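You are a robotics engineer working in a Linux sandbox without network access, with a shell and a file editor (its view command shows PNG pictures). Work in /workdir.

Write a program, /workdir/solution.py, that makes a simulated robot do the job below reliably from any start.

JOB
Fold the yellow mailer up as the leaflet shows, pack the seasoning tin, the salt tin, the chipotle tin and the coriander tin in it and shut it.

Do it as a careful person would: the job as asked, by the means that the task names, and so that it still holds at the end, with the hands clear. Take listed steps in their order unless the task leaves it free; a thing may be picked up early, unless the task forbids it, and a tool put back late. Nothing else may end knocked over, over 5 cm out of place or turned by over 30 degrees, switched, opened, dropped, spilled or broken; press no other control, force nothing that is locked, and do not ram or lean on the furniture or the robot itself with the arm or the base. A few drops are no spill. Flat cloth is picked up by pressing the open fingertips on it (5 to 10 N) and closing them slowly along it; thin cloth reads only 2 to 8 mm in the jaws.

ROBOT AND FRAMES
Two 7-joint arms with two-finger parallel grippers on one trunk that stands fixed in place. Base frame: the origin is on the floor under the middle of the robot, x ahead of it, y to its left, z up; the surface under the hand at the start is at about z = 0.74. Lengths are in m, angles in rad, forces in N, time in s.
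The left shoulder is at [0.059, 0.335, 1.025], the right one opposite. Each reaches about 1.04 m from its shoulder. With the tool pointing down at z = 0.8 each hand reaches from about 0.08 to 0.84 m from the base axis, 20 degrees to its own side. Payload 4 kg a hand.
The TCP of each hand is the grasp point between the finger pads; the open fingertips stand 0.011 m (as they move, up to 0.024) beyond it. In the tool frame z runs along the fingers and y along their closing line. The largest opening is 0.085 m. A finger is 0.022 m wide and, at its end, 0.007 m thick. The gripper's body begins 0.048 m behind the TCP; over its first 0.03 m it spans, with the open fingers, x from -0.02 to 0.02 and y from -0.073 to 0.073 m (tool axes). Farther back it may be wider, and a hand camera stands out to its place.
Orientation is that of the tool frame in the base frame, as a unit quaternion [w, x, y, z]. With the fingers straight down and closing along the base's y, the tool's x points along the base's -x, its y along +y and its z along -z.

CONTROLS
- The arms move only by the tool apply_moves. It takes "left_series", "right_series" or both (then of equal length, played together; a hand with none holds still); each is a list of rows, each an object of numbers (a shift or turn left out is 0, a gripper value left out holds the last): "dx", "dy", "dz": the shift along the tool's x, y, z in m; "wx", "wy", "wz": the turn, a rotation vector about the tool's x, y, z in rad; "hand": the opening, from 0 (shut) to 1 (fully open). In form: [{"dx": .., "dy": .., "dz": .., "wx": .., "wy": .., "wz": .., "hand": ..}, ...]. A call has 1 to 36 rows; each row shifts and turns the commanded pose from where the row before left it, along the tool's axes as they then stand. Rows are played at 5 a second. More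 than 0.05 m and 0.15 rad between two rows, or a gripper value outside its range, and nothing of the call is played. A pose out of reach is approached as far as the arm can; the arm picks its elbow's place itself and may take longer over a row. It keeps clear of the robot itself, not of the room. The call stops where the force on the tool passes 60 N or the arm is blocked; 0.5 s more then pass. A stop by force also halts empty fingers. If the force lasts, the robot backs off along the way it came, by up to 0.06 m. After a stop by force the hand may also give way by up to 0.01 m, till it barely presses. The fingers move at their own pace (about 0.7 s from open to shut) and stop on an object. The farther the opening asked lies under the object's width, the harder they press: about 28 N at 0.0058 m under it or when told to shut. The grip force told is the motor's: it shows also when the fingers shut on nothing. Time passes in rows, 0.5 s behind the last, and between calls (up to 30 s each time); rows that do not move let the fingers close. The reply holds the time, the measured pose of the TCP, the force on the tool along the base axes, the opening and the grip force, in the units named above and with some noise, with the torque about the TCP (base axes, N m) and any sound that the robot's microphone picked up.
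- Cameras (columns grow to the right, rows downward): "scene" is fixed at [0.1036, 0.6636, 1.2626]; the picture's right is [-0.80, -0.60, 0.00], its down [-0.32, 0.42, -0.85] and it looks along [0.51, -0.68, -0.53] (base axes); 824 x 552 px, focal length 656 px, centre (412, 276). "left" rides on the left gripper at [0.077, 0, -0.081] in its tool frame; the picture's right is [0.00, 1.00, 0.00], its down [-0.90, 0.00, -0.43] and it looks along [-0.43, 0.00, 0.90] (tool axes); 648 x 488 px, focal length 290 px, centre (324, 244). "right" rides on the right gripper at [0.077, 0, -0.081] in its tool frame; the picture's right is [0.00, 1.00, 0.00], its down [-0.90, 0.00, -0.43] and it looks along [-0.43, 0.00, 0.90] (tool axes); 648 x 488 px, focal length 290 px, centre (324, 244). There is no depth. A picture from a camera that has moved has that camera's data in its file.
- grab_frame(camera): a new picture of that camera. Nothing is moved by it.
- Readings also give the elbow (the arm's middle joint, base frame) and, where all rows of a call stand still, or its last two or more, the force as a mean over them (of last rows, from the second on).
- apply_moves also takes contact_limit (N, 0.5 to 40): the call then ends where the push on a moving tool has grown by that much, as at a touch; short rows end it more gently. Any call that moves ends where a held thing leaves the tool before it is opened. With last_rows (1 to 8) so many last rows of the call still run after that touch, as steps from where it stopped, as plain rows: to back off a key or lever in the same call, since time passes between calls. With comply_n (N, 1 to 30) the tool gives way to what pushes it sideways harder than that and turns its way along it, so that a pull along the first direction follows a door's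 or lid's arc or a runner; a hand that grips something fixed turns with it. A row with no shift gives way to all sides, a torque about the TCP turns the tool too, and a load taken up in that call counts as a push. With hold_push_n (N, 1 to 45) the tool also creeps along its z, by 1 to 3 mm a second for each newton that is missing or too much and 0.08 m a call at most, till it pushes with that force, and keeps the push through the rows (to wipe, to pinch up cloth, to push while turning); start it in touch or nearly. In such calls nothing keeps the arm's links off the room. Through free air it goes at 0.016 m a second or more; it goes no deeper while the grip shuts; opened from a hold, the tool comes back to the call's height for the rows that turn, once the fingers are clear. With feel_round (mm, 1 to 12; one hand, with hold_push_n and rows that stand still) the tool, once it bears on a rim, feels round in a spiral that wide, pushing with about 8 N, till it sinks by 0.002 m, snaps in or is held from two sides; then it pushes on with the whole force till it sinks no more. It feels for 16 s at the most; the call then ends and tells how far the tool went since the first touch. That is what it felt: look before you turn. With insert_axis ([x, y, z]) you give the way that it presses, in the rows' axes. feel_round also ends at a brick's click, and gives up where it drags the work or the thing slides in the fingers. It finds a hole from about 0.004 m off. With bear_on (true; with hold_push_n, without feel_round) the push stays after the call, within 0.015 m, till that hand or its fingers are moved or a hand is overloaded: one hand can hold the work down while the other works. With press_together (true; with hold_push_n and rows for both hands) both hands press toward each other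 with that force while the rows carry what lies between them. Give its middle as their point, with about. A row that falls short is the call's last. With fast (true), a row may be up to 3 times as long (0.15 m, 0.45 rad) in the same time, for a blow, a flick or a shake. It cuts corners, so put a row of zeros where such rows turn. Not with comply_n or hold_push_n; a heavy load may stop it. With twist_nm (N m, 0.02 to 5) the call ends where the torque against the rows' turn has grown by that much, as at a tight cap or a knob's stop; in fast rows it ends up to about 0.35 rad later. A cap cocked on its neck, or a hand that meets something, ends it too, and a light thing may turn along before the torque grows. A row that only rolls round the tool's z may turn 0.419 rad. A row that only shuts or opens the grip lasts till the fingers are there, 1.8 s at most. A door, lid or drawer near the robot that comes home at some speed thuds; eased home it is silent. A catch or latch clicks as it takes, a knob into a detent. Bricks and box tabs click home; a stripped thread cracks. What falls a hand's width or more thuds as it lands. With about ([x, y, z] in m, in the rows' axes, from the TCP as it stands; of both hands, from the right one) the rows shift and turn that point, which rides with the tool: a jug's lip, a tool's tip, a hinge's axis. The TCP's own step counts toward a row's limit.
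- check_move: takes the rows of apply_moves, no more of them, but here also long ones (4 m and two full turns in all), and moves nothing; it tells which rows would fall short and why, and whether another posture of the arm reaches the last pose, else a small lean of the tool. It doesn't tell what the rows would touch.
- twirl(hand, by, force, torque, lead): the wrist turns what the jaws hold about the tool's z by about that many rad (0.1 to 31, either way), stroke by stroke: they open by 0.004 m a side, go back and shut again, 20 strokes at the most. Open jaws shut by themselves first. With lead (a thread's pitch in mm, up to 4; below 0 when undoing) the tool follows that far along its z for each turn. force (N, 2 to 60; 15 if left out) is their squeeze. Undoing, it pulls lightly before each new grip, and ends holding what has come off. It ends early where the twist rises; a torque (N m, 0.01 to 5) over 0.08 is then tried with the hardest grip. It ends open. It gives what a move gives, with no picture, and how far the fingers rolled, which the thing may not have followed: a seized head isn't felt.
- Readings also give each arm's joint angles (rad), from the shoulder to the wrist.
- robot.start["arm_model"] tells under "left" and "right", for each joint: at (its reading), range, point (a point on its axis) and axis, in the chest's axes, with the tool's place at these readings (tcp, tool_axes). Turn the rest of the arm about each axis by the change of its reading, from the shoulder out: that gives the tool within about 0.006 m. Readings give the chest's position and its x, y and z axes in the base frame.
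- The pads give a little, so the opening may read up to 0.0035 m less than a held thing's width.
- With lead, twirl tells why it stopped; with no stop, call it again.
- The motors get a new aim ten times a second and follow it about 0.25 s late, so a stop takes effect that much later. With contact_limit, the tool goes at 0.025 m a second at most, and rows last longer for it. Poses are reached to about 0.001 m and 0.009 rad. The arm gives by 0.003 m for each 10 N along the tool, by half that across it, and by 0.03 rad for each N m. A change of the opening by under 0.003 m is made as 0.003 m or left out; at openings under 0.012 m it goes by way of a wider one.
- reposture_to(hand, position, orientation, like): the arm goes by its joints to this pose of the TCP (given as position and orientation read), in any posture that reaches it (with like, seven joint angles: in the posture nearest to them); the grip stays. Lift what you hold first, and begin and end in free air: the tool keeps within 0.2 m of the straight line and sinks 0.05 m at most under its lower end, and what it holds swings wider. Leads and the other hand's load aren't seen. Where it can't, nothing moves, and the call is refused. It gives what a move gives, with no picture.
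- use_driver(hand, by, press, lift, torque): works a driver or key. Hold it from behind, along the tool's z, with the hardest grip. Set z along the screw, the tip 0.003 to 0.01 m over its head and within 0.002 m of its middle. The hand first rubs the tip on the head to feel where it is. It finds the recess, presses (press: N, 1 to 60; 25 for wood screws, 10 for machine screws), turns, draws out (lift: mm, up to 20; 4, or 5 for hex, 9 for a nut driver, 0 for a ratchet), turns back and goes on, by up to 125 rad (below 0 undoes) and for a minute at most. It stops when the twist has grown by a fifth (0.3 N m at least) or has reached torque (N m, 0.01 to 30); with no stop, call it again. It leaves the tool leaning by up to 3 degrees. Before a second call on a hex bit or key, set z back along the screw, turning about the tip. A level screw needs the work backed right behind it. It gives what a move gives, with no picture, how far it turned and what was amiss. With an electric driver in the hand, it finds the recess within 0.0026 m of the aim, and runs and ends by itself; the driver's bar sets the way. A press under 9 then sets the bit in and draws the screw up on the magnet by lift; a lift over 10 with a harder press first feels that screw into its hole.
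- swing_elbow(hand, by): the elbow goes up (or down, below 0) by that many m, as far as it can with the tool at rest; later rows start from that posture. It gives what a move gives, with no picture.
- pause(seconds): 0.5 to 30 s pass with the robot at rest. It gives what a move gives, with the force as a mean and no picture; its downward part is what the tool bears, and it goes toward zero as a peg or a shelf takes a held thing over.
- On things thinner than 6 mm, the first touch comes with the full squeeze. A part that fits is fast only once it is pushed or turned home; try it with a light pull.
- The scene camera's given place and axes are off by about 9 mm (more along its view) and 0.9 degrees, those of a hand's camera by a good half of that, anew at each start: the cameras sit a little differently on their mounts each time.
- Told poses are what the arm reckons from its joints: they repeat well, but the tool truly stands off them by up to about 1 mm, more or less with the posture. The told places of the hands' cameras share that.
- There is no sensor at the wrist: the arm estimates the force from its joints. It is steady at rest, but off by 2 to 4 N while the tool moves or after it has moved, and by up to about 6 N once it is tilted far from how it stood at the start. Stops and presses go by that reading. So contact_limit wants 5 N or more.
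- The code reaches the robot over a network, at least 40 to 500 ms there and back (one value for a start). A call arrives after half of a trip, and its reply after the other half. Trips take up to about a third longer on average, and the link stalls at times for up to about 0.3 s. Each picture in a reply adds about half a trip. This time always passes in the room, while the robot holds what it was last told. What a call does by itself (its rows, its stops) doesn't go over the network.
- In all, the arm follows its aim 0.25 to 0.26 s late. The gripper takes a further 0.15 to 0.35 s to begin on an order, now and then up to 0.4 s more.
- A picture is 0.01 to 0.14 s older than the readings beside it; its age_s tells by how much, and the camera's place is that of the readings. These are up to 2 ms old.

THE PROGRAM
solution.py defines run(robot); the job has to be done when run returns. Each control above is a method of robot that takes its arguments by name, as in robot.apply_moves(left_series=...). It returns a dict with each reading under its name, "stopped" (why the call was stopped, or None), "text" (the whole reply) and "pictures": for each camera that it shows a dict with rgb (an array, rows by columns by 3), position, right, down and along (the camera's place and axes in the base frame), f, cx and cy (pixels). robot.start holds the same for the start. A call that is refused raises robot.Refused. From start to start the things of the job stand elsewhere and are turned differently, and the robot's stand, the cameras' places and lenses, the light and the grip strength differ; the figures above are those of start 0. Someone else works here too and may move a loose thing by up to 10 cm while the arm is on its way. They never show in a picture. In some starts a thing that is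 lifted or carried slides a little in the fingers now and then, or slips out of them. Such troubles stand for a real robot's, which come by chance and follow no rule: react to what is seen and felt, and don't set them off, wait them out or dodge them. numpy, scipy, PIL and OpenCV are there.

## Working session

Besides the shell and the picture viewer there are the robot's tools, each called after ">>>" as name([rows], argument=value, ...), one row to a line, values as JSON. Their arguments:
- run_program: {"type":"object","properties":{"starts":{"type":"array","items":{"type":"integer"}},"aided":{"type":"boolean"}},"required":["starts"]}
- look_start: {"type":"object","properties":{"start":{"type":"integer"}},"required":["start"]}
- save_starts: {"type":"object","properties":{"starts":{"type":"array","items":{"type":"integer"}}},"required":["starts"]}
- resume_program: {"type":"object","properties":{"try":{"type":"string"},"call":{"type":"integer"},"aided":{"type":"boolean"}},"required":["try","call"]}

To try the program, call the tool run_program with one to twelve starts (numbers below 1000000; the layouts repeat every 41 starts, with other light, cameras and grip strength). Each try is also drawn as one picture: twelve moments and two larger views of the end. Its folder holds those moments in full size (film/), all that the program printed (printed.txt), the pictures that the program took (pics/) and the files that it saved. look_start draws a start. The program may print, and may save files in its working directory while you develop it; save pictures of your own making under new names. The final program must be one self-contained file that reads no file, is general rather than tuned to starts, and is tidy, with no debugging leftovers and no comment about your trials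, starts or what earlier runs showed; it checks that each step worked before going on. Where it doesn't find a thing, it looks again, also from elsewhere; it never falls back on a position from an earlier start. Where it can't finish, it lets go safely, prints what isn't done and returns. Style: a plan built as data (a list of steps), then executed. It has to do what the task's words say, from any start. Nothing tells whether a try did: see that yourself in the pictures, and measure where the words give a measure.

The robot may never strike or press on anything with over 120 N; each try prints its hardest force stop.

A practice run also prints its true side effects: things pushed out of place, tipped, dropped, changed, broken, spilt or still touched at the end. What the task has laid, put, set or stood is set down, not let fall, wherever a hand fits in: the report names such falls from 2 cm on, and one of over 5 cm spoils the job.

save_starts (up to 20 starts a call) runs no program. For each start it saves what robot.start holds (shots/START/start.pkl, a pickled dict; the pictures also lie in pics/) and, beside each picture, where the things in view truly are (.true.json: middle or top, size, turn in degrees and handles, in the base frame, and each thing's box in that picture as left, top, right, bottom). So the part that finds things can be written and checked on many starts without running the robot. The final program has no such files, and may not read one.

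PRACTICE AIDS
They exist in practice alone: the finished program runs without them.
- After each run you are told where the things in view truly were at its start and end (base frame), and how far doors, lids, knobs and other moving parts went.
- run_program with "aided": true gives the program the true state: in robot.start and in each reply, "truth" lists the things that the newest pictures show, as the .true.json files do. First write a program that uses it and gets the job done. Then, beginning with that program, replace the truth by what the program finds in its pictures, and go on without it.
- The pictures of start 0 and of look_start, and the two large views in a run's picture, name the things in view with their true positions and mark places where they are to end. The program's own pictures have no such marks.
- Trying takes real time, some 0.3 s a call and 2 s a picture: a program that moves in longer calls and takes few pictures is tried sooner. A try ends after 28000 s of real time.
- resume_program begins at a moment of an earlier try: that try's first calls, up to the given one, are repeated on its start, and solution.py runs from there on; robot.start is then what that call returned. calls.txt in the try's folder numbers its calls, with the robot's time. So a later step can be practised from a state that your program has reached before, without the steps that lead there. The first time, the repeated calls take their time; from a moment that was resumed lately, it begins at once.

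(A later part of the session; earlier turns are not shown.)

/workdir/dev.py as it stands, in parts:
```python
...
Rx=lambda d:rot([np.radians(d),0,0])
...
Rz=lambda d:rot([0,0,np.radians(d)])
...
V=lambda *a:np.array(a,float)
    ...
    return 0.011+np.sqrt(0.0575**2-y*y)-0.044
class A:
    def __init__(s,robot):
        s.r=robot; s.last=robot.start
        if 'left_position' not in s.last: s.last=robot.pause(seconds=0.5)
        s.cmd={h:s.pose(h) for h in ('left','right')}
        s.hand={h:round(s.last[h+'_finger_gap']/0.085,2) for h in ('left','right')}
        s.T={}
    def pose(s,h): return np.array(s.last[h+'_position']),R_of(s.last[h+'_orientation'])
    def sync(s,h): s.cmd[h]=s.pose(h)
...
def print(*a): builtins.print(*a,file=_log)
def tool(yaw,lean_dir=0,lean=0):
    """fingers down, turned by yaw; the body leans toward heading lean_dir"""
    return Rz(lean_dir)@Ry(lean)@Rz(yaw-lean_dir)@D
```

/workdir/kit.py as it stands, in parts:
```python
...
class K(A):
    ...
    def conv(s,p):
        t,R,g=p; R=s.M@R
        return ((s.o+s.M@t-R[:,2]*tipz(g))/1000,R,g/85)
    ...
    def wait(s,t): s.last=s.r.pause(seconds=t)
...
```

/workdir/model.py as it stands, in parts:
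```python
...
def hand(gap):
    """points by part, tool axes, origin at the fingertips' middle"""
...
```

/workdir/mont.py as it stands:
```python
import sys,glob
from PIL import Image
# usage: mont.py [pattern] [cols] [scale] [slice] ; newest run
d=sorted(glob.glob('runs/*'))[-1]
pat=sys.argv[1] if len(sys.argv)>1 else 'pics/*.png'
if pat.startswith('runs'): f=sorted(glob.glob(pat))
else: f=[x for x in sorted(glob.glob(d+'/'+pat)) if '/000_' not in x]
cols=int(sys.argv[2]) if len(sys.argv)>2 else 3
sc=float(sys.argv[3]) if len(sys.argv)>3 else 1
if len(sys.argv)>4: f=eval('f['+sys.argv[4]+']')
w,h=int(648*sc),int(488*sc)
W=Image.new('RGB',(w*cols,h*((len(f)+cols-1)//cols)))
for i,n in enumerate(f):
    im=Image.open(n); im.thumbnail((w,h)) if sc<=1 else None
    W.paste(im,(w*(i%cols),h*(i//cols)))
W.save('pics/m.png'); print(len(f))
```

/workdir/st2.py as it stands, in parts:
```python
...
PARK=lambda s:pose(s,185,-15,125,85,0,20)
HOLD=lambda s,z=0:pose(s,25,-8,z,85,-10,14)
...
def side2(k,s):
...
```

>>> resume_program(try="runs/035_start0", call=128, aided=true)

```text
start 0: the program ran to its end; ended at 380 s after 46 calls; force stops 0; side effects: gift is still touched; gift right inner is still touched; picture: runs/037_start0/film.png
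truly, at the start (base frame, m): yellow mailer middle [0.487, 0.023, 0.741], turned -69.0 degrees; seasoning tin middle [0.431, 0.333, 0.749], turned -157.0 degrees; yellow mailer inside top [0.491, 0.025, 0.743], turned -69.0 degrees; salt tin middle [0.565, 0.308, 0.749], turned 136.0 degrees; chipotle tin middle [0.502, -0.334, 0.749], turned -171.0 degrees; coriander tin middle [0.654, -0.383, 0.749], turned -150.0 degrees; yellow mailer right inner wall middle [0.552, -0.146, 0.741], turned to -0.0 degrees (shut 90.0, open 0.0); yellow mailer right wall top middle [0.54, -0.117, 0.741], turned to -0.0 degrees (shut 90.0, open 0.0); yellow mailer right front ear middle [0.451, -0.105, 0.741], turned to -0.0 degrees (shut 90.0, open 0.0); yellow mailer right outer wall middle [0.529, -0.086, 0.741], turned to -0.0 degrees (shut 90.0, open 0.0); yellow mailer right back ear middle [0.599, -0.049, 0.741], turned to 0.0 degrees (shut 90.0, open 0.0); yellow mailer left back ear middle [0.523, 0.152, 0.741], turned to 0.0 degrees (shut 90.0, open 0.0); yellow mailer left wall top middle [0.434, 0.163, 0.741], turned to -0.0 degrees (shut 90.0, open 0.0); yellow mailer left outer wall middle [0.445, 0.133, 0.741], turned to -0.0 degrees (shut 90.0, open 0.0); yellow mailer left inner wall middle [0.423, 0.193, 0.741], turned to -0.0 degrees (shut 90.0, open 0.0); yellow mailer left lid wing middle [0.601, 0.172, 0.741], turned to 0.0 degrees (shut 90.0, open 0.0)
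truly, at the end (base frame, m): yellow mailer middle [0.448, 0.006, 0.741], turned -90.0 degrees; seasoning tin middle [0.431, 0.333, 0.749], turned -157.0 degrees; yellow mailer inside top [0.452, 0.006, 0.743], turned -90.0 degrees; salt tin middle [0.565, 0.308, 0.749], turned 136.0 degrees; chipotle tin middle [0.502, -0.334, 0.749], turned -171.0 degrees; yellow mailer right inner wall middle [0.448, -0.092, 0.817], turned to 19.6 degrees (shut 90.0, open 0.0); yellow mailer front wall middle [0.393, 0.005, 0.77], turned to 83.7 degrees (shut 90.0, open 0.0); yellow mailer left front ear middle [0.415, 0.092, 0.771], turned to 84.3 degrees (shut 90.0, open 0.0); yellow mailer back wall middle [0.502, 0.006, 0.77], turned to 83.7 degrees (shut 90.0, open 0.0); yellow mailer left back ear middle [0.48, 0.095, 0.771], turned to 78.7 degrees (shut 90.0, open 0.0); yellow mailer right wall top middle [0.448, -0.113, 0.794], turned to 56.7 degrees (shut 90.0, open 0.0); yellow mailer right lid wing middle [0.511, -0.092, 0.849], turned to 0.1 degrees (shut 90.0, open 0.0); yellow mailer right front ear middle [0.416, -0.082, 0.771], turned to 82.9 degrees (shut 90.0, open 0.0); yellow mailer left outer wall middle [0.447, 0.123, 0.742], turned to 0.0 degrees (shut 90.0, open 0.0); yellow mailer right outer wall middle [0.448, -0.099, 0.766], turned to 57.3 degrees (shut 90.0, open 0.0); yellow mailer right back ear middle [0.48, -0.082, 0.771], turned to 82.9 degrees (shut 90.0, open 0.0)
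truly, parts that move: yellow mailer right inner wall turns from 90 (shut) to 0 (open) degrees: -0 at the start, -0 to 38.3 on the way, 19.6 at the end; yellow mailer right wall top turns from 90 (shut) to 0 (open) degrees: -0 at the start, -0.9 to 90.2 on the way, 56.7 at the end; yellow mailer right front ear turns from 90 (shut) to 0 (open) degrees: -0 at the start, -0 to 92.6 on the way, 82.9 at the end; yellow mailer right outer wall turns from 90 (shut) to 0 (open) degrees: -0 at the start, -0 to 90.7 on the way, 57.3 at the end; yellow mailer right back ear turns from 90 (shut) to 0 (open) degrees: 0 at the start, 0 to 93 on the way, 82.9 at the end; yellow mailer left back ear turns from 90 (shut) to 0 (open) degrees: 0 at the start, 0 to 78.7 on the way, 78.7 at the end; yellow mailer left wall top turns from 90 (shut) to 0 (open) degrees: -0 at the start, -0 to 0.2 on the way, 0.2 at the end; yellow mailer left outer wall turns from 90 (shut) to 0 (open) degrees: -0 at the start, -0 to -0 on the way, 0 at the end
```

```bash
cd /workdir && ./L 200
```

```text
/workdir/runs/037_start0
  [] [0.451, 0.007, 0.741] -90.0  back=78 bearL=79 bearR=80 fearL=105 fearR=77 front=93
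  [free] [0.446, 0.006, 0.741] -90.0  back=78 bearL=79 bearR=80 fearL=84 fearR=77 front=89
  [held] [0.446, 0.006, 0.741] -90.0  back=78 bearL=79 bearR=80 fearL=84 fearR=77 front=89
t=328  r (65.8,62.1,49.4) e(0.8,3.1,-1.5) F(0.9,6.0,-4.7) g0.0 
  [pushed] [0.446, 0.006, 0.741] -90.0  back=93 bearL=79 bearR=80 fearL=84 fearR=77 front=89
  [released] [0.447, 0.006, 0.741] -90.0  back=88 bearL=79 bearR=80 fearL=84 fearR=77 front=89
  joints right [ 0.805  0.499  0.632  1.92   2.869 -0.85  -0.133] [224.  -8. 110.]
t=343  r (217.9,-7.8,0.1) e(5.7,0.4,2.1) F(11.0,0.3,7.6) g0.0 
t=346  r (206.0,-7.9,35.6) e(7.0,0.2,0.9) F(10.3,-0.1,4.7) g0.0 
  [lift] [0.447, 0.005, 0.741] -90.0  back=88 bearL=79 bearR=80 fearL=84 fearR=77 front=89 innerR=24 topR=12
t=358  r (79.8,-13.1,85.2) e(0.1,-1.0,0.5) F(2.5,-0.5,0.5) g0.0 
  [up] [0.447, 0.006, 0.741] -90.0  back=84 bearL=79 bearR=90 fearL=84 fearR=90 front=83 innerR=21 outerR=90 topR=8
t=361  r (65.5,-11.3,79.8) e(1.2,0.7,0.3) F(3.8,0.2,0.7) g0.0 
  [knee20] [0.447, 0.006, 0.741] -90.0  back=84 bearL=79 bearR=93 fearL=84 fearR=92 front=83 innerR=30 outerR=91 topR=28
t=363  r (53.8,-12.6,74.5) e(-0.4,-0.5,1.0) F(2.5,-0.0,2.4) g0.0 
  [knee40] [0.447, 0.006, 0.741] -90.0  back=84 bearL=79 bearR=90 fearL=84 fearR=90 front=83 innerR=28 outerR=90 topR=46
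t=366  r (44.9,-13.0,61.2) e(0.3,-0.9,-0.3) F(2.2,-0.6,1.4) g0.0 
  [knee60] [0.447, 0.006, 0.741] -90.0  back=84 bearL=79 bearR=90 fearL=84 fearR=90 front=83 innerR=26 outerR=90 topR=70
t=369  r (41.8,-12.5,41.6) e(-0.1,-0.5,0.6) F(0.9,-0.5,2.7) g0.0 
  [knee75] [0.447, 0.006, 0.741] -90.0  back=84 bearL=79 bearR=90 fearL=84 fearR=90 front=83 innerR=38 outerR=90 topR=88
  [knee set] [0.448, 0.006, 0.741] -90.0  back=84 bearL=79 bearR=83 fearL=84 fearR=83 front=84 innerR=20 outerR=57 topR=57
```

```bash
cd /workdir && cat >> st2.py <<'E'
def G2(s,xo,zo,lean,gap,y=-10):
    c=V(xo,zo)-gap/2*cs(-lean); return (V(s*c[0],y,c[1]),Rx(3)@tool(s,90,0,lean),gap)
def roll3(k,s):
    p=G2(s,130,30,30,85); q=(p[0]-p[1][:,2]*85,p[1],0)
    k.mv(s,[q]); k.see(HN[s],msg='free'); k.mv(s,[(q[0],q[1],85)]*4)
    k.mv(s,[p],15,True)
    k.mv(s,[G2(s,115,35,35,85),G2(s,102,40,42,85),G2(s,90,42,48,85)],10,True); k.see(HN[s],HN[-s],msg='upright')
    for a in ((90,42,45,68),(90,42,30,56),(90,38,12,48),(90,28,0,36),(90,24,0,24),(90,22,0,15),(90,22,0,8)):
        k.mv(s,[G2(s,*a)]*2,8,True,ramp=True); k.see(HN[s],HN[-s],msg=str(a))
    k.wait(3); k.rep([s])
    k.mv(s,[G2(s,100,22,0,30)]*3,8,True); k.see(HN[s],HN[-s],'scene',msg='open')
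E
cat > t1.py <<'E'
from st2 import *
import builtins,model
a=dict(back=86,front=86,bearR=88,fearR=88,bearL=80,fearL=80)
S=[]
for g,(o,t,i) in (((130,30,30,85),(57,57,20)),((102,40,42,85),(75,57,20)),((90,42,48,85),(90,57,20)),((90,42,45,68),(90,57,20)),((90,42,30,56),(90,65,25)),((90,38,12,48),(90,80,30)),((90,28,0,36),(90,90,50)),((90,22,0,10),(90,90,90))):
    S.append((dict(a,outerR=o,topR=t,innerR=i),{1:G2(1,*g),-1:HOLD(-1,4)}))
chk(S,'roll',lim=8,cx=450,ok=('R.tip/innerR','R.tip/outerR'))
E
python3 t1.py; rm log.txt; tail -1 runs/037_start0/calls.txt; cat > solution.py <<'E'
import sys; sys.path.insert(0,'/workdir')
from st2 import *
def run(robot):
    k=K(robot); k.see('right','scene')
    t,R,g=k.at(-1); k.cmd['left']=k.conv((V(t[0],t[1],-16),R,0))[:2]
    roll3(k,1)
E
```

```text
roll R.fing/innerR=0@7 L.link/fearL=4@0 R.fing/outerR=0@6 R.tip/bearR=5@2 R.tip/fearR=2@3 R.tip/L.link=16@2 R.tip/L.palm=16@2 R.fing/fearR=2@6 R.fing/bearR=6@7 R.fing/topR=1@7 R.link/L.link=1@6 R.link/L.palm=0@6 R.palm/L.link=10@6 R.palm/L.palm=2@6 R.link/outerR=4@7 R.link/topR=3@7 R.link/innerR=4@7
174 379.6 s grab_frame
```

```bash
cd /workdir && sed -i 's/((90,42,45,68),(90,42,30,56),(90,38,12,48),(90,28,0,36),(90,24,0,24),(90,22,0,15),(90,22,0,8))/((90,42,45,68),(90,42,30,56),(90,36,18,46),(90,26,11,33),(90,23,6,22),(90,22,2,14),(90,22,0,8))/; s/G2(s,100,22,0,30)\]\*3/G2(s,96,22,0,22)]*3/' st2.py && sed -i 's/(90,38,12,48)/(90,36,18,46)/; s/(90,28,0,36)/(90,26,11,33)/' t1.py && python3 t1.py; rm log.txt
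```

```text
roll R.fing/innerR=0@7 L.link/fearL=4@0 R.fing/outerR=0@7 R.tip/bearR=5@2 R.tip/fearR=2@3 R.tip/L.link=16@2 R.tip/L.palm=16@2 R.fing/fearR=2@7 R.fing/bearR=6@7 R.link/L.link=13@7 R.link/L.palm=12@7 R.fing/topR=1@7 R.link/outerR=4@7 R.link/topR=3@7 R.link/innerR=4@7 R.palm/L.link=12@7 R.palm/L.palm=12@7
```

>>> resume_program(try="runs/037_start0", call=174, aided=true)

```text
start 0: the program ran to its end; ended at 421 s after 35 calls; force stops 0; side effects: gift is still touched; picture: runs/038_start0/film.png
truly, at the start (base frame, m): yellow mailer middle [0.487, 0.023, 0.741], turned -69.0 degrees; seasoning tin middle [0.431, 0.333, 0.749], turned -157.0 degrees; yellow mailer inside top [0.491, 0.025, 0.743], turned -69.0 degrees; salt tin middle [0.565, 0.308, 0.749], turned 136.0 degrees; chipotle tin middle [0.502, -0.334, 0.749], turned -171.0 degrees; coriander tin middle [0.654, -0.383, 0.749], turned -150.0 degrees; yellow mailer right inner wall middle [0.552, -0.146, 0.741], turned to -0.0 degrees (shut 90.0, open 0.0); yellow mailer right wall top middle [0.54, -0.117, 0.741], turned to -0.0 degrees (shut 90.0, open 0.0); yellow mailer right front ear middle [0.451, -0.105, 0.741], turned to -0.0 degrees (shut 90.0, open 0.0); yellow mailer right outer wall middle [0.529, -0.086, 0.741], turned to -0.0 degrees (shut 90.0, open 0.0); yellow mailer right back ear middle [0.599, -0.049, 0.741], turned to 0.0 degrees (shut 90.0, open 0.0); yellow mailer left back ear middle [0.523, 0.152, 0.741], turned to 0.0 degrees (shut 90.0, open 0.0); yellow mailer left wall top middle [0.434, 0.163, 0.741], turned to -0.0 degrees (shut 90.0, open 0.0); yellow mailer left outer wall middle [0.445, 0.133, 0.741], turned to -0.0 degrees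 (shut 90.0, open 0.0); yellow mailer left inner wall middle [0.423, 0.193, 0.741], turned to -0.0 degrees (shut 90.0, open 0.0); yellow mailer left lid wing middle [0.601, 0.172, 0.741], turned to 0.0 degrees (shut 90.0, open 0.0)
truly, at the end (base frame, m): yellow mailer middle [0.448, 0.005, 0.741], turned -90.0 degrees; seasoning tin middle [0.431, 0.333, 0.749], turned -157.0 degrees; yellow mailer inside top [0.452, 0.005, 0.743], turned -90.0 degrees; salt tin middle [0.565, 0.308, 0.749], turned 136.0 degrees; chipotle tin middle [0.502, -0.334, 0.749], turned -171.0 degrees; coriander tin middle [0.654, -0.383, 0.749], turned -150.0 degrees; yellow mailer right inner wall middle [0.449, -0.076, 0.773], turned to 105.5 degrees (shut 90.0, open 0.0); yellow mailer right wall top middle [0.449, -0.08, 0.801], turned to 73.5 degrees (shut 90.0, open 0.0); yellow mailer right outer wall middle [0.449, -0.083, 0.771], turned to 89.7 degrees (shut 90.0, open 0.0); yellow mailer right front ear middle [0.416, -0.08, 0.772], turned to 89.4 degrees (shut 90.0, open 0.0); yellow mailer right back ear middle [0.481, -0.08, 0.772], turned to 89.4 degrees (shut 90.0, open 0.0); yellow mailer front wall middle [0.393, 0.005, 0.77], turned to 83.2 degrees (shut 90.0, open 0.0); yellow mailer left front ear middle [0.415, 0.092, 0.772], turned to 84.3 degrees (shut 90.0, open 0.0); yellow mailer back wall middle [0.503, 0.005, 0.77], turned to 83.1 degrees (shut 90.0, open 0.0); yellow mailer left back ear middle [0.481, 0.094, 0.772], turned to 78.7 degrees (shut 90.0, open 0.0); yellow mailer left outer wall middle [0.448, 0.122, 0.742], turned to 0.0 degrees (shut 90.0, open 0.0)
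truly, parts that move: yellow mailer right inner wall turns from 90 (shut) to 0 (open) degrees: -0 at the start, -0 to 108.8 on the way, 105.5 at the end; yellow mailer right wall top turns from 90 (shut) to 0 (open) degrees: -0 at the start, -0.9 to 90.2 on the way, 73.5 at the end; yellow mailer right front ear turns from 90 (shut) to 0 (open) degrees: -0 at the start, -0 to 92.6 on the way, 89.4 at the end; yellow mailer right outer wall turns from 90 (shut) to 0 (open) degrees: -0 at the start, -0 to 90.7 on the way, 89.7 at the end; yellow mailer right back ear turns from 90 (shut) to 0 (open) degrees: 0 at the start, 0 to 93 on the way, 89.4 at the end; yellow mailer left back ear turns from 90 (shut) to 0 (open) degrees: 0 at the start, 0 to 78.7 on the way, 78.7 at the end; yellow mailer left wall top turns from 90 (shut) to 0 (open) degrees: -0 at the start, -0 to 0.2 on the way, 0.2 at the end; yellow mailer left outer wall turns from 90 (shut) to 0 (open) degrees: -0 at the start, -0 to -0 on the way, 0 at the end
```

```bash
cd /workdir && ./L 200
```

```text
/workdir/runs/038_start0
  [] [0.448, 0.006, 0.741] -90.0  back=84 bearL=79 bearR=83 fearL=84 fearR=83 front=84 innerR=20 outerR=57 topR=57
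  [free] [0.448, 0.005, 0.741] -90.0  back=84 bearL=79 bearR=83 fearL=84 fearR=82 front=84 innerR=19 outerR=57 topR=52
t=388  r (93.4,-10.2,50.2) e(0.2,-0.2,-1.0) F(0.6,-1.1,-1.3) g84.9 
t=390  r (62.3,-10.9,73.7) e(0.7,-0.9,0.1) F(3.0,-0.1,-1.7) g85.1 
  [upright] [0.448, 0.005, 0.741] -90.0  back=82 bearL=79 bearR=89 fearL=84 fearR=89 front=83 innerR=19 outerR=86 topR=52
t=393  r (66.8,-10.1,65.4) e(0.8,-0.1,-0.7) F(2.8,-1.1,-0.6) g68.3 
  [(90, 42, 45, 68)] [0.448, 0.005, 0.741] -90.0  back=82 bearL=79 bearR=89 fearL=84 fearR=89 front=83 innerR=19 outerR=86 topR=52
t=396  r (66.6,-10.1,55.9) e(0.8,-0.2,-0.2) F(1.6,-1.2,-0.7) g56.4 
  [(90, 42, 30, 56)] [0.448, 0.005, 0.741] -90.0  back=82 bearL=79 bearR=89 fearL=84 fearR=89 front=83 innerR=21 outerR=86 topR=65
t=399  r (68.4,-10.9,43.1) e(0.3,-0.9,-0.1) F(0.6,-1.9,0.7) g46.7 
  [(90, 36, 18, 46)] [0.448, 0.005, 0.741] -90.0  back=82 bearL=79 bearR=89 fearL=84 fearR=89 front=83 innerR=27 outerR=87 topR=82
t=402  r (74.4,-10.4,30.0) e(0.6,-0.3,0.8) F(-0.5,1.1,3.2) g33.1 
  [(90, 26, 11, 33)] [0.448, 0.005, 0.741] -90.0  back=83 bearL=79 bearR=89 fearL=84 fearR=89 front=83 innerR=51 outerR=88 topR=89
t=405  r (79.3,-10.6,24.0) e(0.3,-0.6,-0.1) F(-2.3,2.1,1.6) g22.3 
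  [(90, 23, 6, 22)] [0.448, 0.005, 0.741] -90.0  back=83 bearL=79 bearR=89 fearL=84 fearR=89 front=83 innerR=71 outerR=89 topR=89
t=408  r (81.0,-11.1,23.4) e(-1.8,-1.0,1.0) F(-3.9,0.4,4.0) g18.4 
  [(90, 22, 2, 14)] [0.448, 0.005, 0.741] -90.0  back=83 bearL=79 bearR=89 fearL=84 fearR=89 front=83 innerR=82 outerR=89 topR=84
t=412  r (83.9,-10.9,24.1) e(-2.0,-0.9,2.2) F(-4.1,-1.1,4.1) g12.4 
  [(90, 22, 0, 8)] [0.448, 0.005, 0.741] -90.0  back=83 bearL=79 bearR=89 fearL=84 fearR=89 front=83 innerR=106 outerR=90 topR=70
t=417  r (85.4,-10.8,24.0) e(-0.6,-0.8,2.1) F(-2.5,-1.2,4.9) g9.2 
t=418  r (85.3,-10.7,21.7) e(0.3,-0.7,-0.3) F(0.1,0.7,0.3) g21.6 
  [open] [0.448, 0.005, 0.741] -90.0  back=83 bearL=79 bearR=89 fearL=84 fearR=89 front=83 innerR=106 outerR=90 topR=74
```

```bash
cd /workdir
tail -1 runs/038_start0/calls.txt; cat >> st2.py <<'E'
def grip_wall(k,s):
    p=lambda z,g:(V(s*85,-10,z),Rx(3)@tool(s,90),g)
    k.mv(s,[p(24,22)]); k.mv(s,[p(24,3)]); k.mv(s,[p(18,3)],3,True)
E
cat > solution.py <<'E'
import sys; sys.path.insert(0,'/workdir')
from st2 import *
def run(robot):
    k=K(robot); k.see('right','scene')
    grip_wall(k,1); print(k.last['text'], list(k.last))
    k.free(-1,120); k.mv(-1,[PARK(-1)]); k.see('left')
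    side2(k,-1); roll3(k,-1)
E
```

```text
209 420.2 s grab_frame
```

>>> resume_program(try="runs/038_start0", call=209, aided=true)

```text
start 0: the program ran to its end; ended at 516 s after 69 calls; force stops 0; side effects: gift right side is still touched; gift right inner is still touched; gift left inner is still touched; picture: runs/039_start0/film.png
truly, at the start (base frame, m): yellow mailer middle [0.487, 0.023, 0.741], turned -69.0 degrees; seasoning tin middle [0.431, 0.333, 0.749], turned -157.0 degrees; yellow mailer inside top [0.491, 0.025, 0.743], turned -69.0 degrees; salt tin middle [0.565, 0.308, 0.749], turned 136.0 degrees; chipotle tin middle [0.502, -0.334, 0.749], turned -171.0 degrees; coriander tin middle [0.654, -0.383, 0.749], turned -150.0 degrees; yellow mailer right inner wall middle [0.552, -0.146, 0.741], turned to -0.0 degrees (shut 90.0, open 0.0); yellow mailer right wall top middle [0.54, -0.117, 0.741], turned to -0.0 degrees (shut 90.0, open 0.0); yellow mailer right front ear middle [0.451, -0.105, 0.741], turned to -0.0 degrees (shut 90.0, open 0.0); yellow mailer right outer wall middle [0.529, -0.086, 0.741], turned to -0.0 degrees (shut 90.0, open 0.0); yellow mailer right back ear middle [0.599, -0.049, 0.741], turned to 0.0 degrees (shut 90.0, open 0.0); yellow mailer left back ear middle [0.523, 0.152, 0.741], turned to 0.0 degrees (shut 90.0, open 0.0); yellow mailer left wall top middle [0.434, 0.163, 0.741], turned to -0.0 degrees (shut 90.0, open 0.0); yellow mailer left outer wall middle [0.445, 0.133, 0.741], turned to -0.0 degrees (shut 90.0, open 0.0); yellow mailer left inner wall middle [0.423, 0.193, 0.741], turned to -0.0 degrees (shut 90.0, open 0.0); yellow mailer left lid wing middle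 [0.601, 0.172, 0.741], turned to 0.0 degrees (shut 90.0, open 0.0)
truly, at the end (base frame, m): yellow mailer middle [0.451, 0.007, 0.741], turned -90.0 degrees; seasoning tin middle [0.431, 0.333, 0.749], turned -157.0 degrees; yellow mailer inside top [0.455, 0.007, 0.743], turned -90.0 degrees; salt tin middle [0.565, 0.308, 0.749], turned 136.0 degrees; chipotle tin middle [0.502, -0.334, 0.749], turned -171.0 degrees; coriander tin middle [0.654, -0.383, 0.749], turned -150.0 degrees; yellow mailer left wall top middle [0.451, 0.092, 0.799], turned to 94.6 degrees (shut 90.0, open 0.0); yellow mailer right wall top middle [0.451, -0.078, 0.8], turned to 79.9 degrees (shut 90.0, open 0.0); yellow mailer right inner wall middle [0.451, -0.075, 0.772], turned to 100.5 degrees (shut 90.0, open 0.0); yellow mailer right outer wall middle [0.451, -0.082, 0.771], turned to 89.7 degrees (shut 90.0, open 0.0); yellow mailer left inner wall middle [0.451, 0.08, 0.772], turned to 67.2 degrees (shut 90.0, open 0.0); yellow mailer left outer wall middle [0.451, 0.095, 0.771], turned to 89.0 degrees (shut 90.0, open 0.0); yellow mailer right front ear middle [0.421, -0.078, 0.77], turned to 89.5 degrees (shut 90.0, open 0.0); yellow mailer left front ear middle [0.421, 0.092, 0.77], turned to 89.4 degrees (shut 90.0, open 0.0); yellow mailer right back ear middle [0.48, -0.079, 0.77], turned to 89.5 degrees (shut 90.0, open 0.0); yellow mailer left lid wing middle [0.504, 0.105, 0.85], turned to 1.3 degrees (shut 90.0, open 0.0)
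truly, parts that move: yellow mailer right inner wall turns from 90 (shut) to 0 (open) degrees: -0 at the start, -0 to 108.8 on the way, 100.5 at the end; yellow mailer right wall top turns from 90 (shut) to 0 (open) degrees: -0 at the start, -0 to 89.1 on the way, 79.9 at the end; yellow mailer right front ear turns from 90 (shut) to 0 (open) degrees: -0 at the start, -0 to 89.8 on the way, 89.5 at the end; yellow mailer right outer wall turns from 90 (shut) to 0 (open) degrees: -0 at the start, -0 to 90.3 on the way, 89.7 at the end; yellow mailer right back ear turns from 90 (shut) to 0 (open) degrees: 0 at the start, 0 to 89.8 on the way, 89.5 at the end; yellow mailer left back ear turns from 90 (shut) to 0 (open) degrees: 0 at the start, 0 to 90 on the way, 89.4 at the end; yellow mailer left wall top turns from 90 (shut) to 0 (open) degrees: -0 at the start, -0.4 to 99 on the way, 94.6 at the end; yellow mailer left outer wall turns from 90 (shut) to 0 (open) degrees: -0 at the start, -0 to 90.4 on the way, 89 at the end
```

```bash
cd /workdir && ./L 400 | grep -v "^left_\|^right_\|^chest"
```

```text
/workdir/runs/039_start0
  [] [0.448, 0.005, 0.741] -90.0  back=83 bearL=79 bearR=89 fearL=84 fearR=89 front=83 innerR=105 outerR=90 topR=74
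t=430  r (85.1,-10.6,23.7) e(0.1,-0.6,5.9) F(4.3,-2.8,12.6) g9.7 
time: 430.3
right joints allow a turn about the tool's z of: [3.491, -3.491]
  [] [0.449, 0.005, 0.741] -90.0  back=83 bearL=79 bearR=90 fearL=84 fearR=90 front=83 innerR=104 outerR=90 topR=76
  joints left [ 0.757  0.485  0.599  1.93   2.896 -0.833 -0.133] [-224.   -8.  110.]
t=442  l (-217.5,-7.9,-0.0) e(-5.3,0.2,2.0) F(-6.4,1.7,8.9) g0.0 
t=445  l (-205.3,-8.2,34.5) e(-6.6,-0.1,0.0) F(-10.1,-0.1,5.6) g0.0 
  [lift] [0.449, 0.004, 0.741] -90.0  back=83 bearL=79 bearR=90 fearL=84 fearR=90 front=83 innerL=22 innerR=103 outerR=90 topL=13 topR=78
t=458  l (-79.4,-12.3,84.1) e(0.3,-0.2,-0.6) F(-1.2,-0.7,2.9) g0.0 ['heard: click']
  [up] [0.451, 0.002, 0.742] -90.0  back=83 bearL=79 bearR=90 fearL=90 fearR=90 front=83 innerL=17 innerR=101 outerL=90 outerR=90 topL=11 topR=80
t=460  l (-64.9,-12.0,79.9) e(-0.6,0.1,0.4) F(-4.5,0.5,4.4) g0.0 
  [knee20] [0.451, 0.003, 0.741] -90.0  back=83 bearL=79 bearR=90 fearL=90 fearR=90 front=83 innerL=26 innerR=101 outerL=90 outerR=90 topL=32 topR=80
t=463  l (-54.7,-11.7,73.9) e(-0.4,0.4,0.4) F(-0.6,0.7,4.4) g0.0 
  [knee40] [0.451, 0.003, 0.741] -90.0  back=83 bearL=79 bearR=90 fearL=90 fearR=90 front=83 innerL=25 innerR=101 outerL=90 outerR=90 topL=50 topR=80
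t=466  l (-44.3,-12.0,62.0) e(0.3,0.1,0.5) F(1.4,1.3,4.4) g0.0 
  [knee60] [0.451, 0.003, 0.741] -90.0  back=83 bearL=90 bearR=90 fearL=90 fearR=90 front=83 innerL=23 innerR=101 outerL=90 outerR=90 topL=72 topR=80
t=469  l (-42.0,-11.7,40.9) e(-0.1,0.4,-0.1) F(2.3,0.9,5.2) g0.0 
  [knee75] [0.451, 0.003, 0.741] -90.0  back=83 bearL=90 bearR=90 fearL=90 fearR=90 front=83 innerL=26 innerR=101 outerL=90 outerR=90 topL=99 topR=80
  [knee set] [0.451, 0.005, 0.741] -90.0  back=83 bearL=90 bearR=90 fearL=86 fearR=90 front=83 innerL=13 innerR=101 outerL=90 outerR=90 topL=64 topR=80
  [free] [0.451, 0.005, 0.741] -90.0  back=83 bearL=90 bearR=90 fearL=86 fearR=90 front=88 innerL=12 innerR=101 outerL=90 outerR=90 topL=58 topR=80
t=485  l (-92.9,-10.1,50.7) e(0.3,-0.1,-0.6) F(0.9,-0.3,2.5) g85.1 
t=486  l (-61.5,-9.7,72.9) e(0.1,0.3,-0.7) F(-0.4,-0.3,-0.1) g85.1 
  [upright] [0.451, 0.005, 0.742] -90.0  back=83 bearL=89 bearR=90 fearL=89 fearR=90 front=88 innerL=12 innerR=101 outerL=87 outerR=90 topL=58 topR=80
t=489  l (-66.0,-9.3,65.4) e(0.0,0.7,-0.7) F(2.3,2.8,1.6) g68.3 
  [(90, 42, 45, 68)] [0.451, 0.005, 0.742] -90.0  back=83 bearL=89 bearR=90 fearL=89 fearR=90 front=88 innerL=12 innerR=101 outerL=88 outerR=90 topL=58 topR=80
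t=492  l (-66.4,-9.7,55.8) e(-0.6,0.3,-0.4) F(1.0,2.0,2.3) g56.8 
  [(90, 42, 30, 56)] [0.45, 0.005, 0.742] -90.0  back=83 bearL=89 bearR=90 fearL=89 fearR=90 front=88 innerL=14 innerR=101 outerL=88 outerR=90 topL=70 topR=80
t=496  l (-67.6,-10.0,42.6) e(0.6,-0.0,-0.6) F(0.4,-0.7,3.6) g46.7 
  [(90, 36, 18, 46)] [0.45, 0.005, 0.741] -90.0  back=83 bearL=89 bearR=90 fearL=89 fearR=90 front=88 innerL=17 innerR=101 outerL=89 outerR=90 topL=90 topR=80
t=498  l (-73.6,-9.8,30.0) e(0.2,0.2,0.8) F(0.7,0.2,7.3) g33.1 
  [(90, 26, 11, 33)] [0.45, 0.005, 0.741] -90.0  back=83 bearL=89 bearR=90 fearL=89 fearR=90 front=88 innerL=38 innerR=101 outerL=90 outerR=90 topL=99 topR=80
t=501  l (-79.6,-9.8,24.7) e(-0.5,0.3,0.6) F(0.9,-0.1,7.6) g21.2 
  [(90, 23, 6, 22)] [0.451, 0.006, 0.741] -90.0  back=83 bearL=89 bearR=90 fearL=89 fearR=90 front=88 innerL=61 innerR=100 outerL=90 outerR=90 topL=99 topR=80
t=504  l (-79.7,-10.3,25.2) e(3.0,-0.1,2.8) F(6.0,-1.3,8.6) g20.7 
  [(90, 22, 2, 14)] [0.451, 0.006, 0.741] -90.0  back=83 bearL=89 bearR=90 fearL=89 fearR=90 front=88 innerL=62 innerR=100 outerL=89 outerR=90 topL=98 topR=80
t=507  l (-80.5,-10.2,25.6) e(5.0,-0.1,3.5) F(8.1,-0.7,7.1) g20.7 
  [(90, 22, 0, 8)] [0.451, 0.007, 0.741] -90.0  back=83 bearL=89 bearR=90 fearL=89 fearR=90 front=88 innerL=63 innerR=100 outerL=89 outerR=90 topL=98 topR=80
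t=512  l (-79.7,-10.3,25.6) e(4.9,-0.2,3.5) F(7.9,-0.9,6.8) g20.7 
t=514  l (-81.3,-9.7,24.5) e(3.5,0.4,2.5) F(6.1,-0.2,6.7) g23.2 
  [open] [0.451, 0.007, 0.741] -90.0  back=83 bearL=89 bearR=90 fearL=89 fearR=90 front=88 innerL=67 innerR=100 outerL=89 outerR=90 topL=95 topR=80
```

```bash
cd /workdir
tail -1 runs/039_start0/calls.txt; cat > solution.py <<'E'
import sys; sys.path.insert(0,'/workdir')
from st2 import *
def run(robot):
    k=K(robot); k.see('right','scene'); s=-1
    t,R,g=k.at(1); k.cmd['right']=k.conv((V(t[0],t[1],18),R,3))[:2]; k.hand['right']=3/85; k.cmd['right']=k.conv((V(t[0],t[1],18),R,3))[:2]
    k.sync('left')
    for a in ((91,22,0,32),(91,9,0,30),(90,11,0,22),(90,15,0,12),(90,17,0,3),(90,17,0,3)):
        k.mv(s,[G2(s,*a)]*2,8,True,ramp=True); k.see(HN[s],msg=str(a))
    for z in (12,7,2,-3):
        k.mv(s,[(V(s*85,-10,z),G2(s,90,0,0,3)[1],3)],3,True); k.see(HN[s],msg=str(z))
    k.mv(s,[G2(s,96,12,0,22)]*3,8,True); k.see(HN[s],HN[-s],'scene',msg='open')
E
```

```text
278 515.8 s grab_frame
```

>>> resume_program(try="runs/039_start0", call=278, aided=true)

```text
start 0: the program ran to its end; ended at 544 s after 26 calls; force stops 0; side effects: gift right side is still touched; gift right inner is still touched; picture: runs/040_start0/film.png
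truly, at the start (base frame, m): yellow mailer middle [0.487, 0.023, 0.741], turned -69.0 degrees; seasoning tin middle [0.431, 0.333, 0.749], turned -157.0 degrees; yellow mailer inside top [0.491, 0.025, 0.743], turned -69.0 degrees; salt tin middle [0.565, 0.308, 0.749], turned 136.0 degrees; chipotle tin middle [0.502, -0.334, 0.749], turned -171.0 degrees; coriander tin middle [0.654, -0.383, 0.749], turned -150.0 degrees; yellow mailer right inner wall middle [0.552, -0.146, 0.741], turned to -0.0 degrees (shut 90.0, open 0.0); yellow mailer right wall top middle [0.54, -0.117, 0.741], turned to -0.0 degrees (shut 90.0, open 0.0); yellow mailer right front ear middle [0.451, -0.105, 0.741], turned to -0.0 degrees (shut 90.0, open 0.0); yellow mailer right outer wall middle [0.529, -0.086, 0.741], turned to -0.0 degrees (shut 90.0, open 0.0); yellow mailer right back ear middle [0.599, -0.049, 0.741], turned to 0.0 degrees (shut 90.0, open 0.0); yellow mailer left back ear middle [0.523, 0.152, 0.741], turned to 0.0 degrees (shut 90.0, open 0.0); yellow mailer left wall top middle [0.434, 0.163, 0.741], turned to -0.0 degrees (shut 90.0, open 0.0); yellow mailer left outer wall middle [0.445, 0.133, 0.741], turned to -0.0 degrees (shut 90.0, open 0.0); yellow mailer left inner wall middle [0.423, 0.193, 0.741], turned to -0.0 degrees (shut 90.0, open 0.0); yellow mailer left lid wing middle [0.601, 0.172, 0.741], turned to 0.0 degrees (shut 90.0, open 0.0)
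truly, at the end (base frame, m): yellow mailer middle [0.45, 0.009, 0.742], turned -90.0 degrees; seasoning tin middle [0.431, 0.333, 0.749], turned -157.0 degrees; yellow mailer inside top [0.454, 0.009, 0.743], turned -90.0 degrees; salt tin middle [0.565, 0.308, 0.749], turned 136.0 degrees; chipotle tin middle [0.502, -0.334, 0.749], turned -171.0 degrees; coriander tin middle [0.654, -0.383, 0.749], turned -150.0 degrees; yellow mailer left outer wall middle [0.45, 0.097, 0.771], turned to 89.5 degrees (shut 90.0, open 0.0); yellow mailer left inner wall middle [0.45, 0.09, 0.773], turned to 95.8 degrees (shut 90.0, open 0.0); yellow mailer right wall top middle [0.45, -0.077, 0.8], turned to 80.3 degrees (shut 90.0, open 0.0); yellow mailer right inner wall middle [0.45, -0.073, 0.772], turned to 100.1 degrees (shut 90.0, open 0.0); yellow mailer right outer wall middle [0.45, -0.08, 0.771], turned to 89.7 degrees (shut 90.0, open 0.0); yellow mailer left front ear middle [0.42, 0.094, 0.77], turned to 89.4 degrees (shut 90.0, open 0.0); yellow mailer right front ear middle [0.42, -0.077, 0.769], turned to 89.5 degrees (shut 90.0, open 0.0); yellow mailer left wall top middle [0.45, 0.094, 0.8], turned to 83.4 degrees (shut 90.0, open 0.0); yellow mailer right back ear middle [0.479, -0.076, 0.769], turned to 89.5 degrees (shut 90.0, open 0.0); yellow mailer front wall middle [0.398, 0.009, 0.77], turned to 89.1 degrees (shut 90.0, open 0.0)
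truly, parts that move: yellow mailer right inner wall turns from 90 (shut) to 0 (open) degrees: -0 at the start, -0 to 105.5 on the way, 100.1 at the end; yellow mailer right wall top turns from 90 (shut) to 0 (open) degrees: -0 at the start, -0 to 80.5 on the way, 80.3 at the end; yellow mailer right front ear turns from 90 (shut) to 0 (open) degrees: -0 at the start, -0 to 89.8 on the way, 89.5 at the end; yellow mailer right outer wall turns from 90 (shut) to 0 (open) degrees: -0 at the start, -0 to 90.3 on the way, 89.7 at the end; yellow mailer right back ear turns from 90 (shut) to 0 (open) degrees: 0 at the start, 0 to 89.8 on the way, 89.5 at the end; yellow mailer left back ear turns from 90 (shut) to 0 (open) degrees: 0 at the start, 0 to 90 on the way, 89.4 at the end; yellow mailer left wall top turns from 90 (shut) to 0 (open) degrees: -0 at the start, -0.4 to 99 on the way, 83.4 at the end; yellow mailer left outer wall turns from 90 (shut) to 0 (open) degrees: -0 at the start, -0 to 90.4 on the way, 89.5 at the end
```

```bash
cd /workdir && ./L 400 | sed 's/bear.*front=/front=/'; python3 mont.py 'pics/*.png' 3 0.8 '-3:'
```

```text
/workdir/runs/040_start0
  [] [0.451, 0.007, 0.741] -90.0  bearL=89 bearR=90 fearL=89 fearR=90 innerL=67 innerR=100 outerL=89 outerR=90 topL=95 topR=80
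t=519  l (-78.0,-10.3,18.9) e(-2.8,-0.5,-3.1) F(1.6,-0.4,3.0) g32.4 
  [(91, 22, 0, 32)] [0.451, 0.007, 0.741] -90.0  front=89 innerL=60 innerR=100 outerL=89 outerR=90 topL=95 topR=80
t=522  l (-77.6,-10.0,8.0) e(-1.5,-0.2,-1.0) F(4.3,-0.2,7.8) g29.9 
  [(91, 9, 0, 30)] [0.451, 0.006, 0.741] -90.0  front=89 innerL=64 innerR=100 outerL=89 outerR=90 topL=97 topR=80
t=524  l (-80.0,-10.4,8.2) e(-1.0,-0.4,-2.9) F(7.2,-0.0,2.8) g23.7 
  [(90, 11, 0, 22)] [0.45, 0.008, 0.742] -90.0  front=89 innerL=78 innerR=100 outerL=89 outerR=90 topL=87 topR=80
t=526  l (-86.9,-10.7,10.3) e(0.0,0.0,0.0) F(3.1,0.9,2.8) g10.3 ['stopped in row 3 (left hand): the held thing left the tool; the commanded pose is now the measured one']
  [(90, 15, 0, 12)] [0.449, 0.009, 0.743] -90.0 1 front=89 innerL=100 innerR=100 outerL=90 outerR=90 topL=80 topR=80
t=529  l (-87.8,-10.0,16.0) e(0.8,-0.0,-0.8) F(5.8,2.3,2.4) g9.9 
  [(90, 17, 0, 3)] [0.449, 0.012, 0.746] -90.0 2 front=89 innerL=100 innerR=100 outerL=90 outerR=90 topL=81 topR=80
t=531  l (-86.2,-10.1,15.9) e(2.4,-0.1,-0.9) F(7.9,2.4,1.9) g9.9 
  [(90, 17, 0, 3)] [0.449, 0.014, 0.746] -90.0 2 front=89 innerL=100 innerR=100 outerL=90 outerR=90 topL=81 topR=80
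t=533  l (-82.7,-9.7,12.8) e(2.2,0.2,1.0) F(6.0,0.7,3.3) g9.7 
  [12] [0.45, 0.012, 0.744] -90.0 1 front=89 innerL=100 innerR=100 outerL=90 outerR=90 topL=81 topR=80
t=535  l (-83.0,-9.5,8.7) e(1.9,0.4,1.9) F(5.2,-0.5,5.5) g9.2 
  [7] [0.45, 0.01, 0.742] -90.0  front=89 innerL=99 innerR=100 outerL=90 outerR=90 topL=81 topR=80
t=537  l (-84.7,-9.5,8.6) e(0.1,0.5,6.8) F(1.2,-3.6,17.4) g9.2 
  [2] [0.45, 0.01, 0.741] -90.0  front=89 innerL=99 innerR=100 outerL=90 outerR=90 topL=81 topR=80
t=539  l (-84.8,-9.3,8.4) e(0.1,0.6,11.6) F(-0.6,-5.8,27.7) g9.2 
  [-3] [0.45, 0.01, 0.742] -90.0  front=89 innerL=98 innerR=100 outerL=90 outerR=90 topL=82 topR=80
t=541  l (-84.8,-9.4,12.6) e(0.2,0.6,0.6) F(1.3,1.8,1.9) g22.3 
  [open] [0.45, 0.009, 0.742] -90.0  front=89 innerL=96 innerR=100 outerL=90 outerR=90 topL=83 topR=80
3
```

View /workdir/pics/m.png

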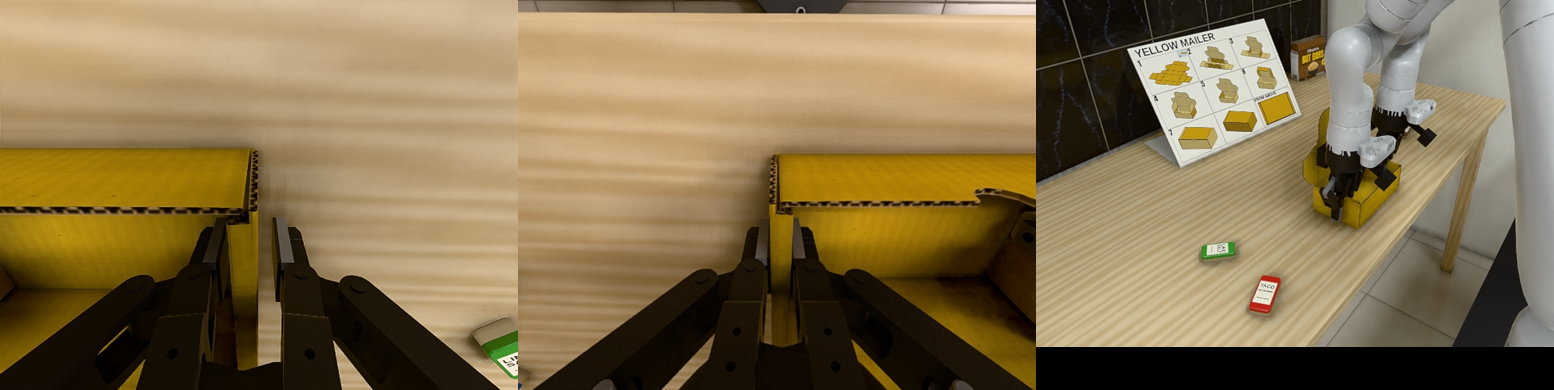

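```bash
cd /workdir
python3 - <<'E'
s=open('dev.py').read()
s=s.replace("s.r=robot;","s.r=Ear(robot);")
s=s.replace("class A:","""class Ear:
    def __init__(s,r): s.r=r
    def __getattr__(s,n):
        f=getattr(s.r,n)
        if not callable(f): return f
        def g(**kw):
            x=f(**kw)
            for l in x['text'].split('\\n'):
                if 'heard' in l: print('  ***',n,x.get('time'),l)
            return x
        return g
class A:""")
open('dev.py','w').write(s)
E
cat > st3.py <<'E'
from st2 import *
def pack(k,s,name,X,z0,w):
    k.see('scene',HN[s])
    T=k.T[name]; c=k.M.T@(V(*T['centre'])*1000-k.o); print(name,T)
    a=(T['yaw']-k.T['mailer']['yaw'])
    a=a%180-180 if s>0 else a%180
    if s>0 and a<-170: a+=180
    if s<0 and a>170: a-=180
    R0=Rx(5)@tool(s,90)
    P=lambda z,g:(V(c[0],c[1],z)+Rz(a)@V(0,-5,0),Rz(a)@R0,g)
    k.mv(s,[(P(130,60)[0],Rz(a/2)@R0,60),P(90,60)]); k.mv(s,[P(25,60),P(4,60)],20)
    k.mv(s,[P(4,w-4)]); k.rep([s]); k.mv(s,[P(30,w-4),P(120,w-4)],25)
    Q=lambda z,g,x=X:(V(s*x,-2,z),R0,g)
    k.mv(s,[(PARK(s)[0],Rz(a/2)@R0,w-4),Q(120,w-4,100),Q(100,w-4),Q(z0+16,w-4)]); k.see(HN[s])
    k.mv(s,[Q(z0+1,w-4)],3,True,contact_limit=6)
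    t,R,g=k.cm(s); k.mv(s,[(t,R,w+5)]*4,show=True); k.mv(s,[(t+[0,-4,100],R,w+5)],20); k.see(HN[s]); print(k.T[name])
    k.mv(s,[PARK(s)])
E
tail -1 runs/040_start0/calls.txt; cat > solution.py <<'E'
import sys; sys.path.insert(0,'/workdir')
from st3 import *
def run(robot):
    k=K(robot); k.see('right','scene')
    k.sync('right'); t,R,g=k.at(1); k.mv(1,[(t,R,22)]*4)
    k.mv2({s:[(k.cm(s)[0]+[0,-5,100],k.cm(s)[1],22),PARK(s)] for s in (1,-1)})
    k.see('left','right','scene')
    pack(k,-1,'seasoning tin',25,2.8,34); pack(k,1,'chipotle tin',25,2.8,34)
    pack(k,-1,'salt tin',25,20.8,32); pack(k,1,'coriander tin',25,20.8,32)
    k.see('left','right','scene')
E
cat shots/0/pics/000_scene.true.json 2>/dev/null | head -c 900; ls shots/0
```

```text
304 543.1 s grab_frame
{"time_s": 0.0, "things": [{"name": "yellow mailer", "centre": [0.487, 0.023, 0.741], "size": [0.176, 0.103, 0.003], "yaw": -69.0, "tilt": 0, "foot_top_z": [0.74, 0.743], "box": [428, 273, 530, 357]}, {"name": "seasoning tin", "centre": [0.431, 0.333, 0.749], "size": [0.034, 0.07, 0.018], "yaw": -157.0, "tilt": 0, "foot_top_z": [0.74, 0.758], "box": [339, 438, 390, 506]}, {"name": "yellow mailer inside", "top": [0.491, 0.025, 0.743], "size": [0.132, 0.076], "yaw": -69.0}, {"name": "salt tin", "centre": [0.565, 0.308, 0.749], "size": [0.032, 0.06, 0.018], "yaw": 136.0, "tilt": 0, "foot_top_z": [0.74, 0.758], "box": [263, 384, 318, 419]}, {"name": "chipotle tin", "centre": [0.502, -0.334, 0.749], "size": [0.034, 0.07, 0.018], "yaw": -171.0, "tilt": 0, "foot_top_z": [0.74, 0.758], "box": [570, 194, 600, 222]}, {"name": "coriander tin", "centre": [0.654, -0.383, 0.749], "size": [0.032, 0.06,pics
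start.pkl
```

>>> resume_program(try="runs/040_start0", call=304, aided=true)

```text
start 0: the program ran to its end; ended at 657 s after 62 calls; force stops 0; side effects: none; picture: runs/041_start0/film.png
truly, at the start (base frame, m): yellow mailer middle [0.487, 0.023, 0.741], turned -69.0 degrees; seasoning tin middle [0.431, 0.333, 0.749], turned -157.0 degrees; yellow mailer inside top [0.491, 0.025, 0.743], turned -69.0 degrees; salt tin middle [0.565, 0.308, 0.749], turned 136.0 degrees; chipotle tin middle [0.502, -0.334, 0.749], turned -171.0 degrees; coriander tin middle [0.654, -0.383, 0.749], turned -150.0 degrees; yellow mailer right inner wall middle [0.552, -0.146, 0.741], turned to -0.0 degrees (shut 90.0, open 0.0); yellow mailer right wall top middle [0.54, -0.117, 0.741], turned to -0.0 degrees (shut 90.0, open 0.0); yellow mailer right front ear middle [0.451, -0.105, 0.741], turned to -0.0 degrees (shut 90.0, open 0.0); yellow mailer right outer wall middle [0.529, -0.086, 0.741], turned to -0.0 degrees (shut 90.0, open 0.0); yellow mailer right back ear middle [0.599, -0.049, 0.741], turned to 0.0 degrees (shut 90.0, open 0.0); yellow mailer left back ear middle [0.523, 0.152, 0.741], turned to 0.0 degrees (shut 90.0, open 0.0); yellow mailer left wall top middle [0.434, 0.163, 0.741], turned to -0.0 degrees (shut 90.0, open 0.0); yellow mailer left outer wall middle [0.445, 0.133, 0.741], turned to -0.0 degrees (shut 90.0, open 0.0); yellow mailer left inner wall middle [0.423, 0.193, 0.741], turned to -0.0 degrees (shut 90.0, open 0.0); yellow mailer left lid wing middle [0.601, 0.172, 0.741], turned to 0.0 degrees (shut 90.0, open 0.0)
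truly, at the end (base frame, m): yellow mailer middle [0.45, 0.008, 0.741], turned -90.0 degrees; seasoning tin middle [0.453, 0.034, 0.752], turned 90.0 degrees; yellow mailer inside top [0.454, 0.008, 0.743], turned -90.0 degrees; salt tin middle [0.453, 0.032, 0.77], turned 90.0 degrees; chipotle tin middle [0.453, -0.016, 0.752], turned -90.0 degrees; coriander tin middle [0.453, -0.018, 0.77], turned -90.0 degrees; yellow mailer left lid wing middle [0.501, 0.106, 0.85], turned to 1.3 degrees (shut 90.0, open 0.0); yellow mailer right lid wing middle [0.502, -0.09, 0.85], turned to 0.1 degrees (shut 90.0, open 0.0); yellow mailer right wall top middle [0.45, -0.077, 0.8], turned to 80.1 degrees (shut 90.0, open 0.0); yellow mailer left wall top middle [0.45, 0.093, 0.8], turned to 83.4 degrees (shut 90.0, open 0.0); yellow mailer right outer wall middle [0.45, -0.08, 0.771], turned to 89.6 degrees (shut 90.0, open 0.0); yellow mailer left outer wall middle [0.45, 0.097, 0.771], turned to 89.5 degrees (shut 90.0, open 0.0); yellow mailer right inner wall middle [0.45, -0.073, 0.772], turned to 99.1 degrees (shut 90.0, open 0.0); yellow mailer left inner wall middle [0.45, 0.09, 0.772], turned to 95.8 degrees (shut 90.0, open 0.0); yellow mailer right back ear middle [0.479, -0.077, 0.769], turned to 89.4 degrees (shut 90.0, open 0.0); yellow mailer left back ear middle [0.479, 0.093, 0.769], turned to 89.4 degrees (shut 90.0, open 0.0)
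truly, parts that move: yellow mailer right inner wall turns from 90 (shut) to 0 (open) degrees: -0 at the start, -0 to 100.5 on the way, 99.1 at the end; yellow mailer right wall top turns from 90 (shut) to 0 (open) degrees: -0 at the start, -0 to 80.5 on the way, 80.1 at the end; yellow mailer right front ear turns from 90 (shut) to 0 (open) degrees: -0 at the start, -0 to 89.5 on the way, 89.4 at the end; yellow mailer right outer wall turns from 90 (shut) to 0 (open) degrees: -0 at the start, -0 to 90 on the way, 89.6 at the end; yellow mailer right back ear turns from 90 (shut) to 0 (open) degrees: 0 at the start, 0 to 89.5 on the way, 89.4 at the end; yellow mailer left back ear turns from 90 (shut) to 0 (open) degrees: 0 at the start, 0 to 89.4 on the way, 89.4 at the end; yellow mailer left wall top turns from 90 (shut) to 0 (open) degrees: -0 at the start, -0 to 96.7 on the way, 83.4 at the end; yellow mailer left outer wall turns from 90 (shut) to 0 (open) degrees: -0 at the start, -0 to 89.7 on the way, 89.5 at the end
```

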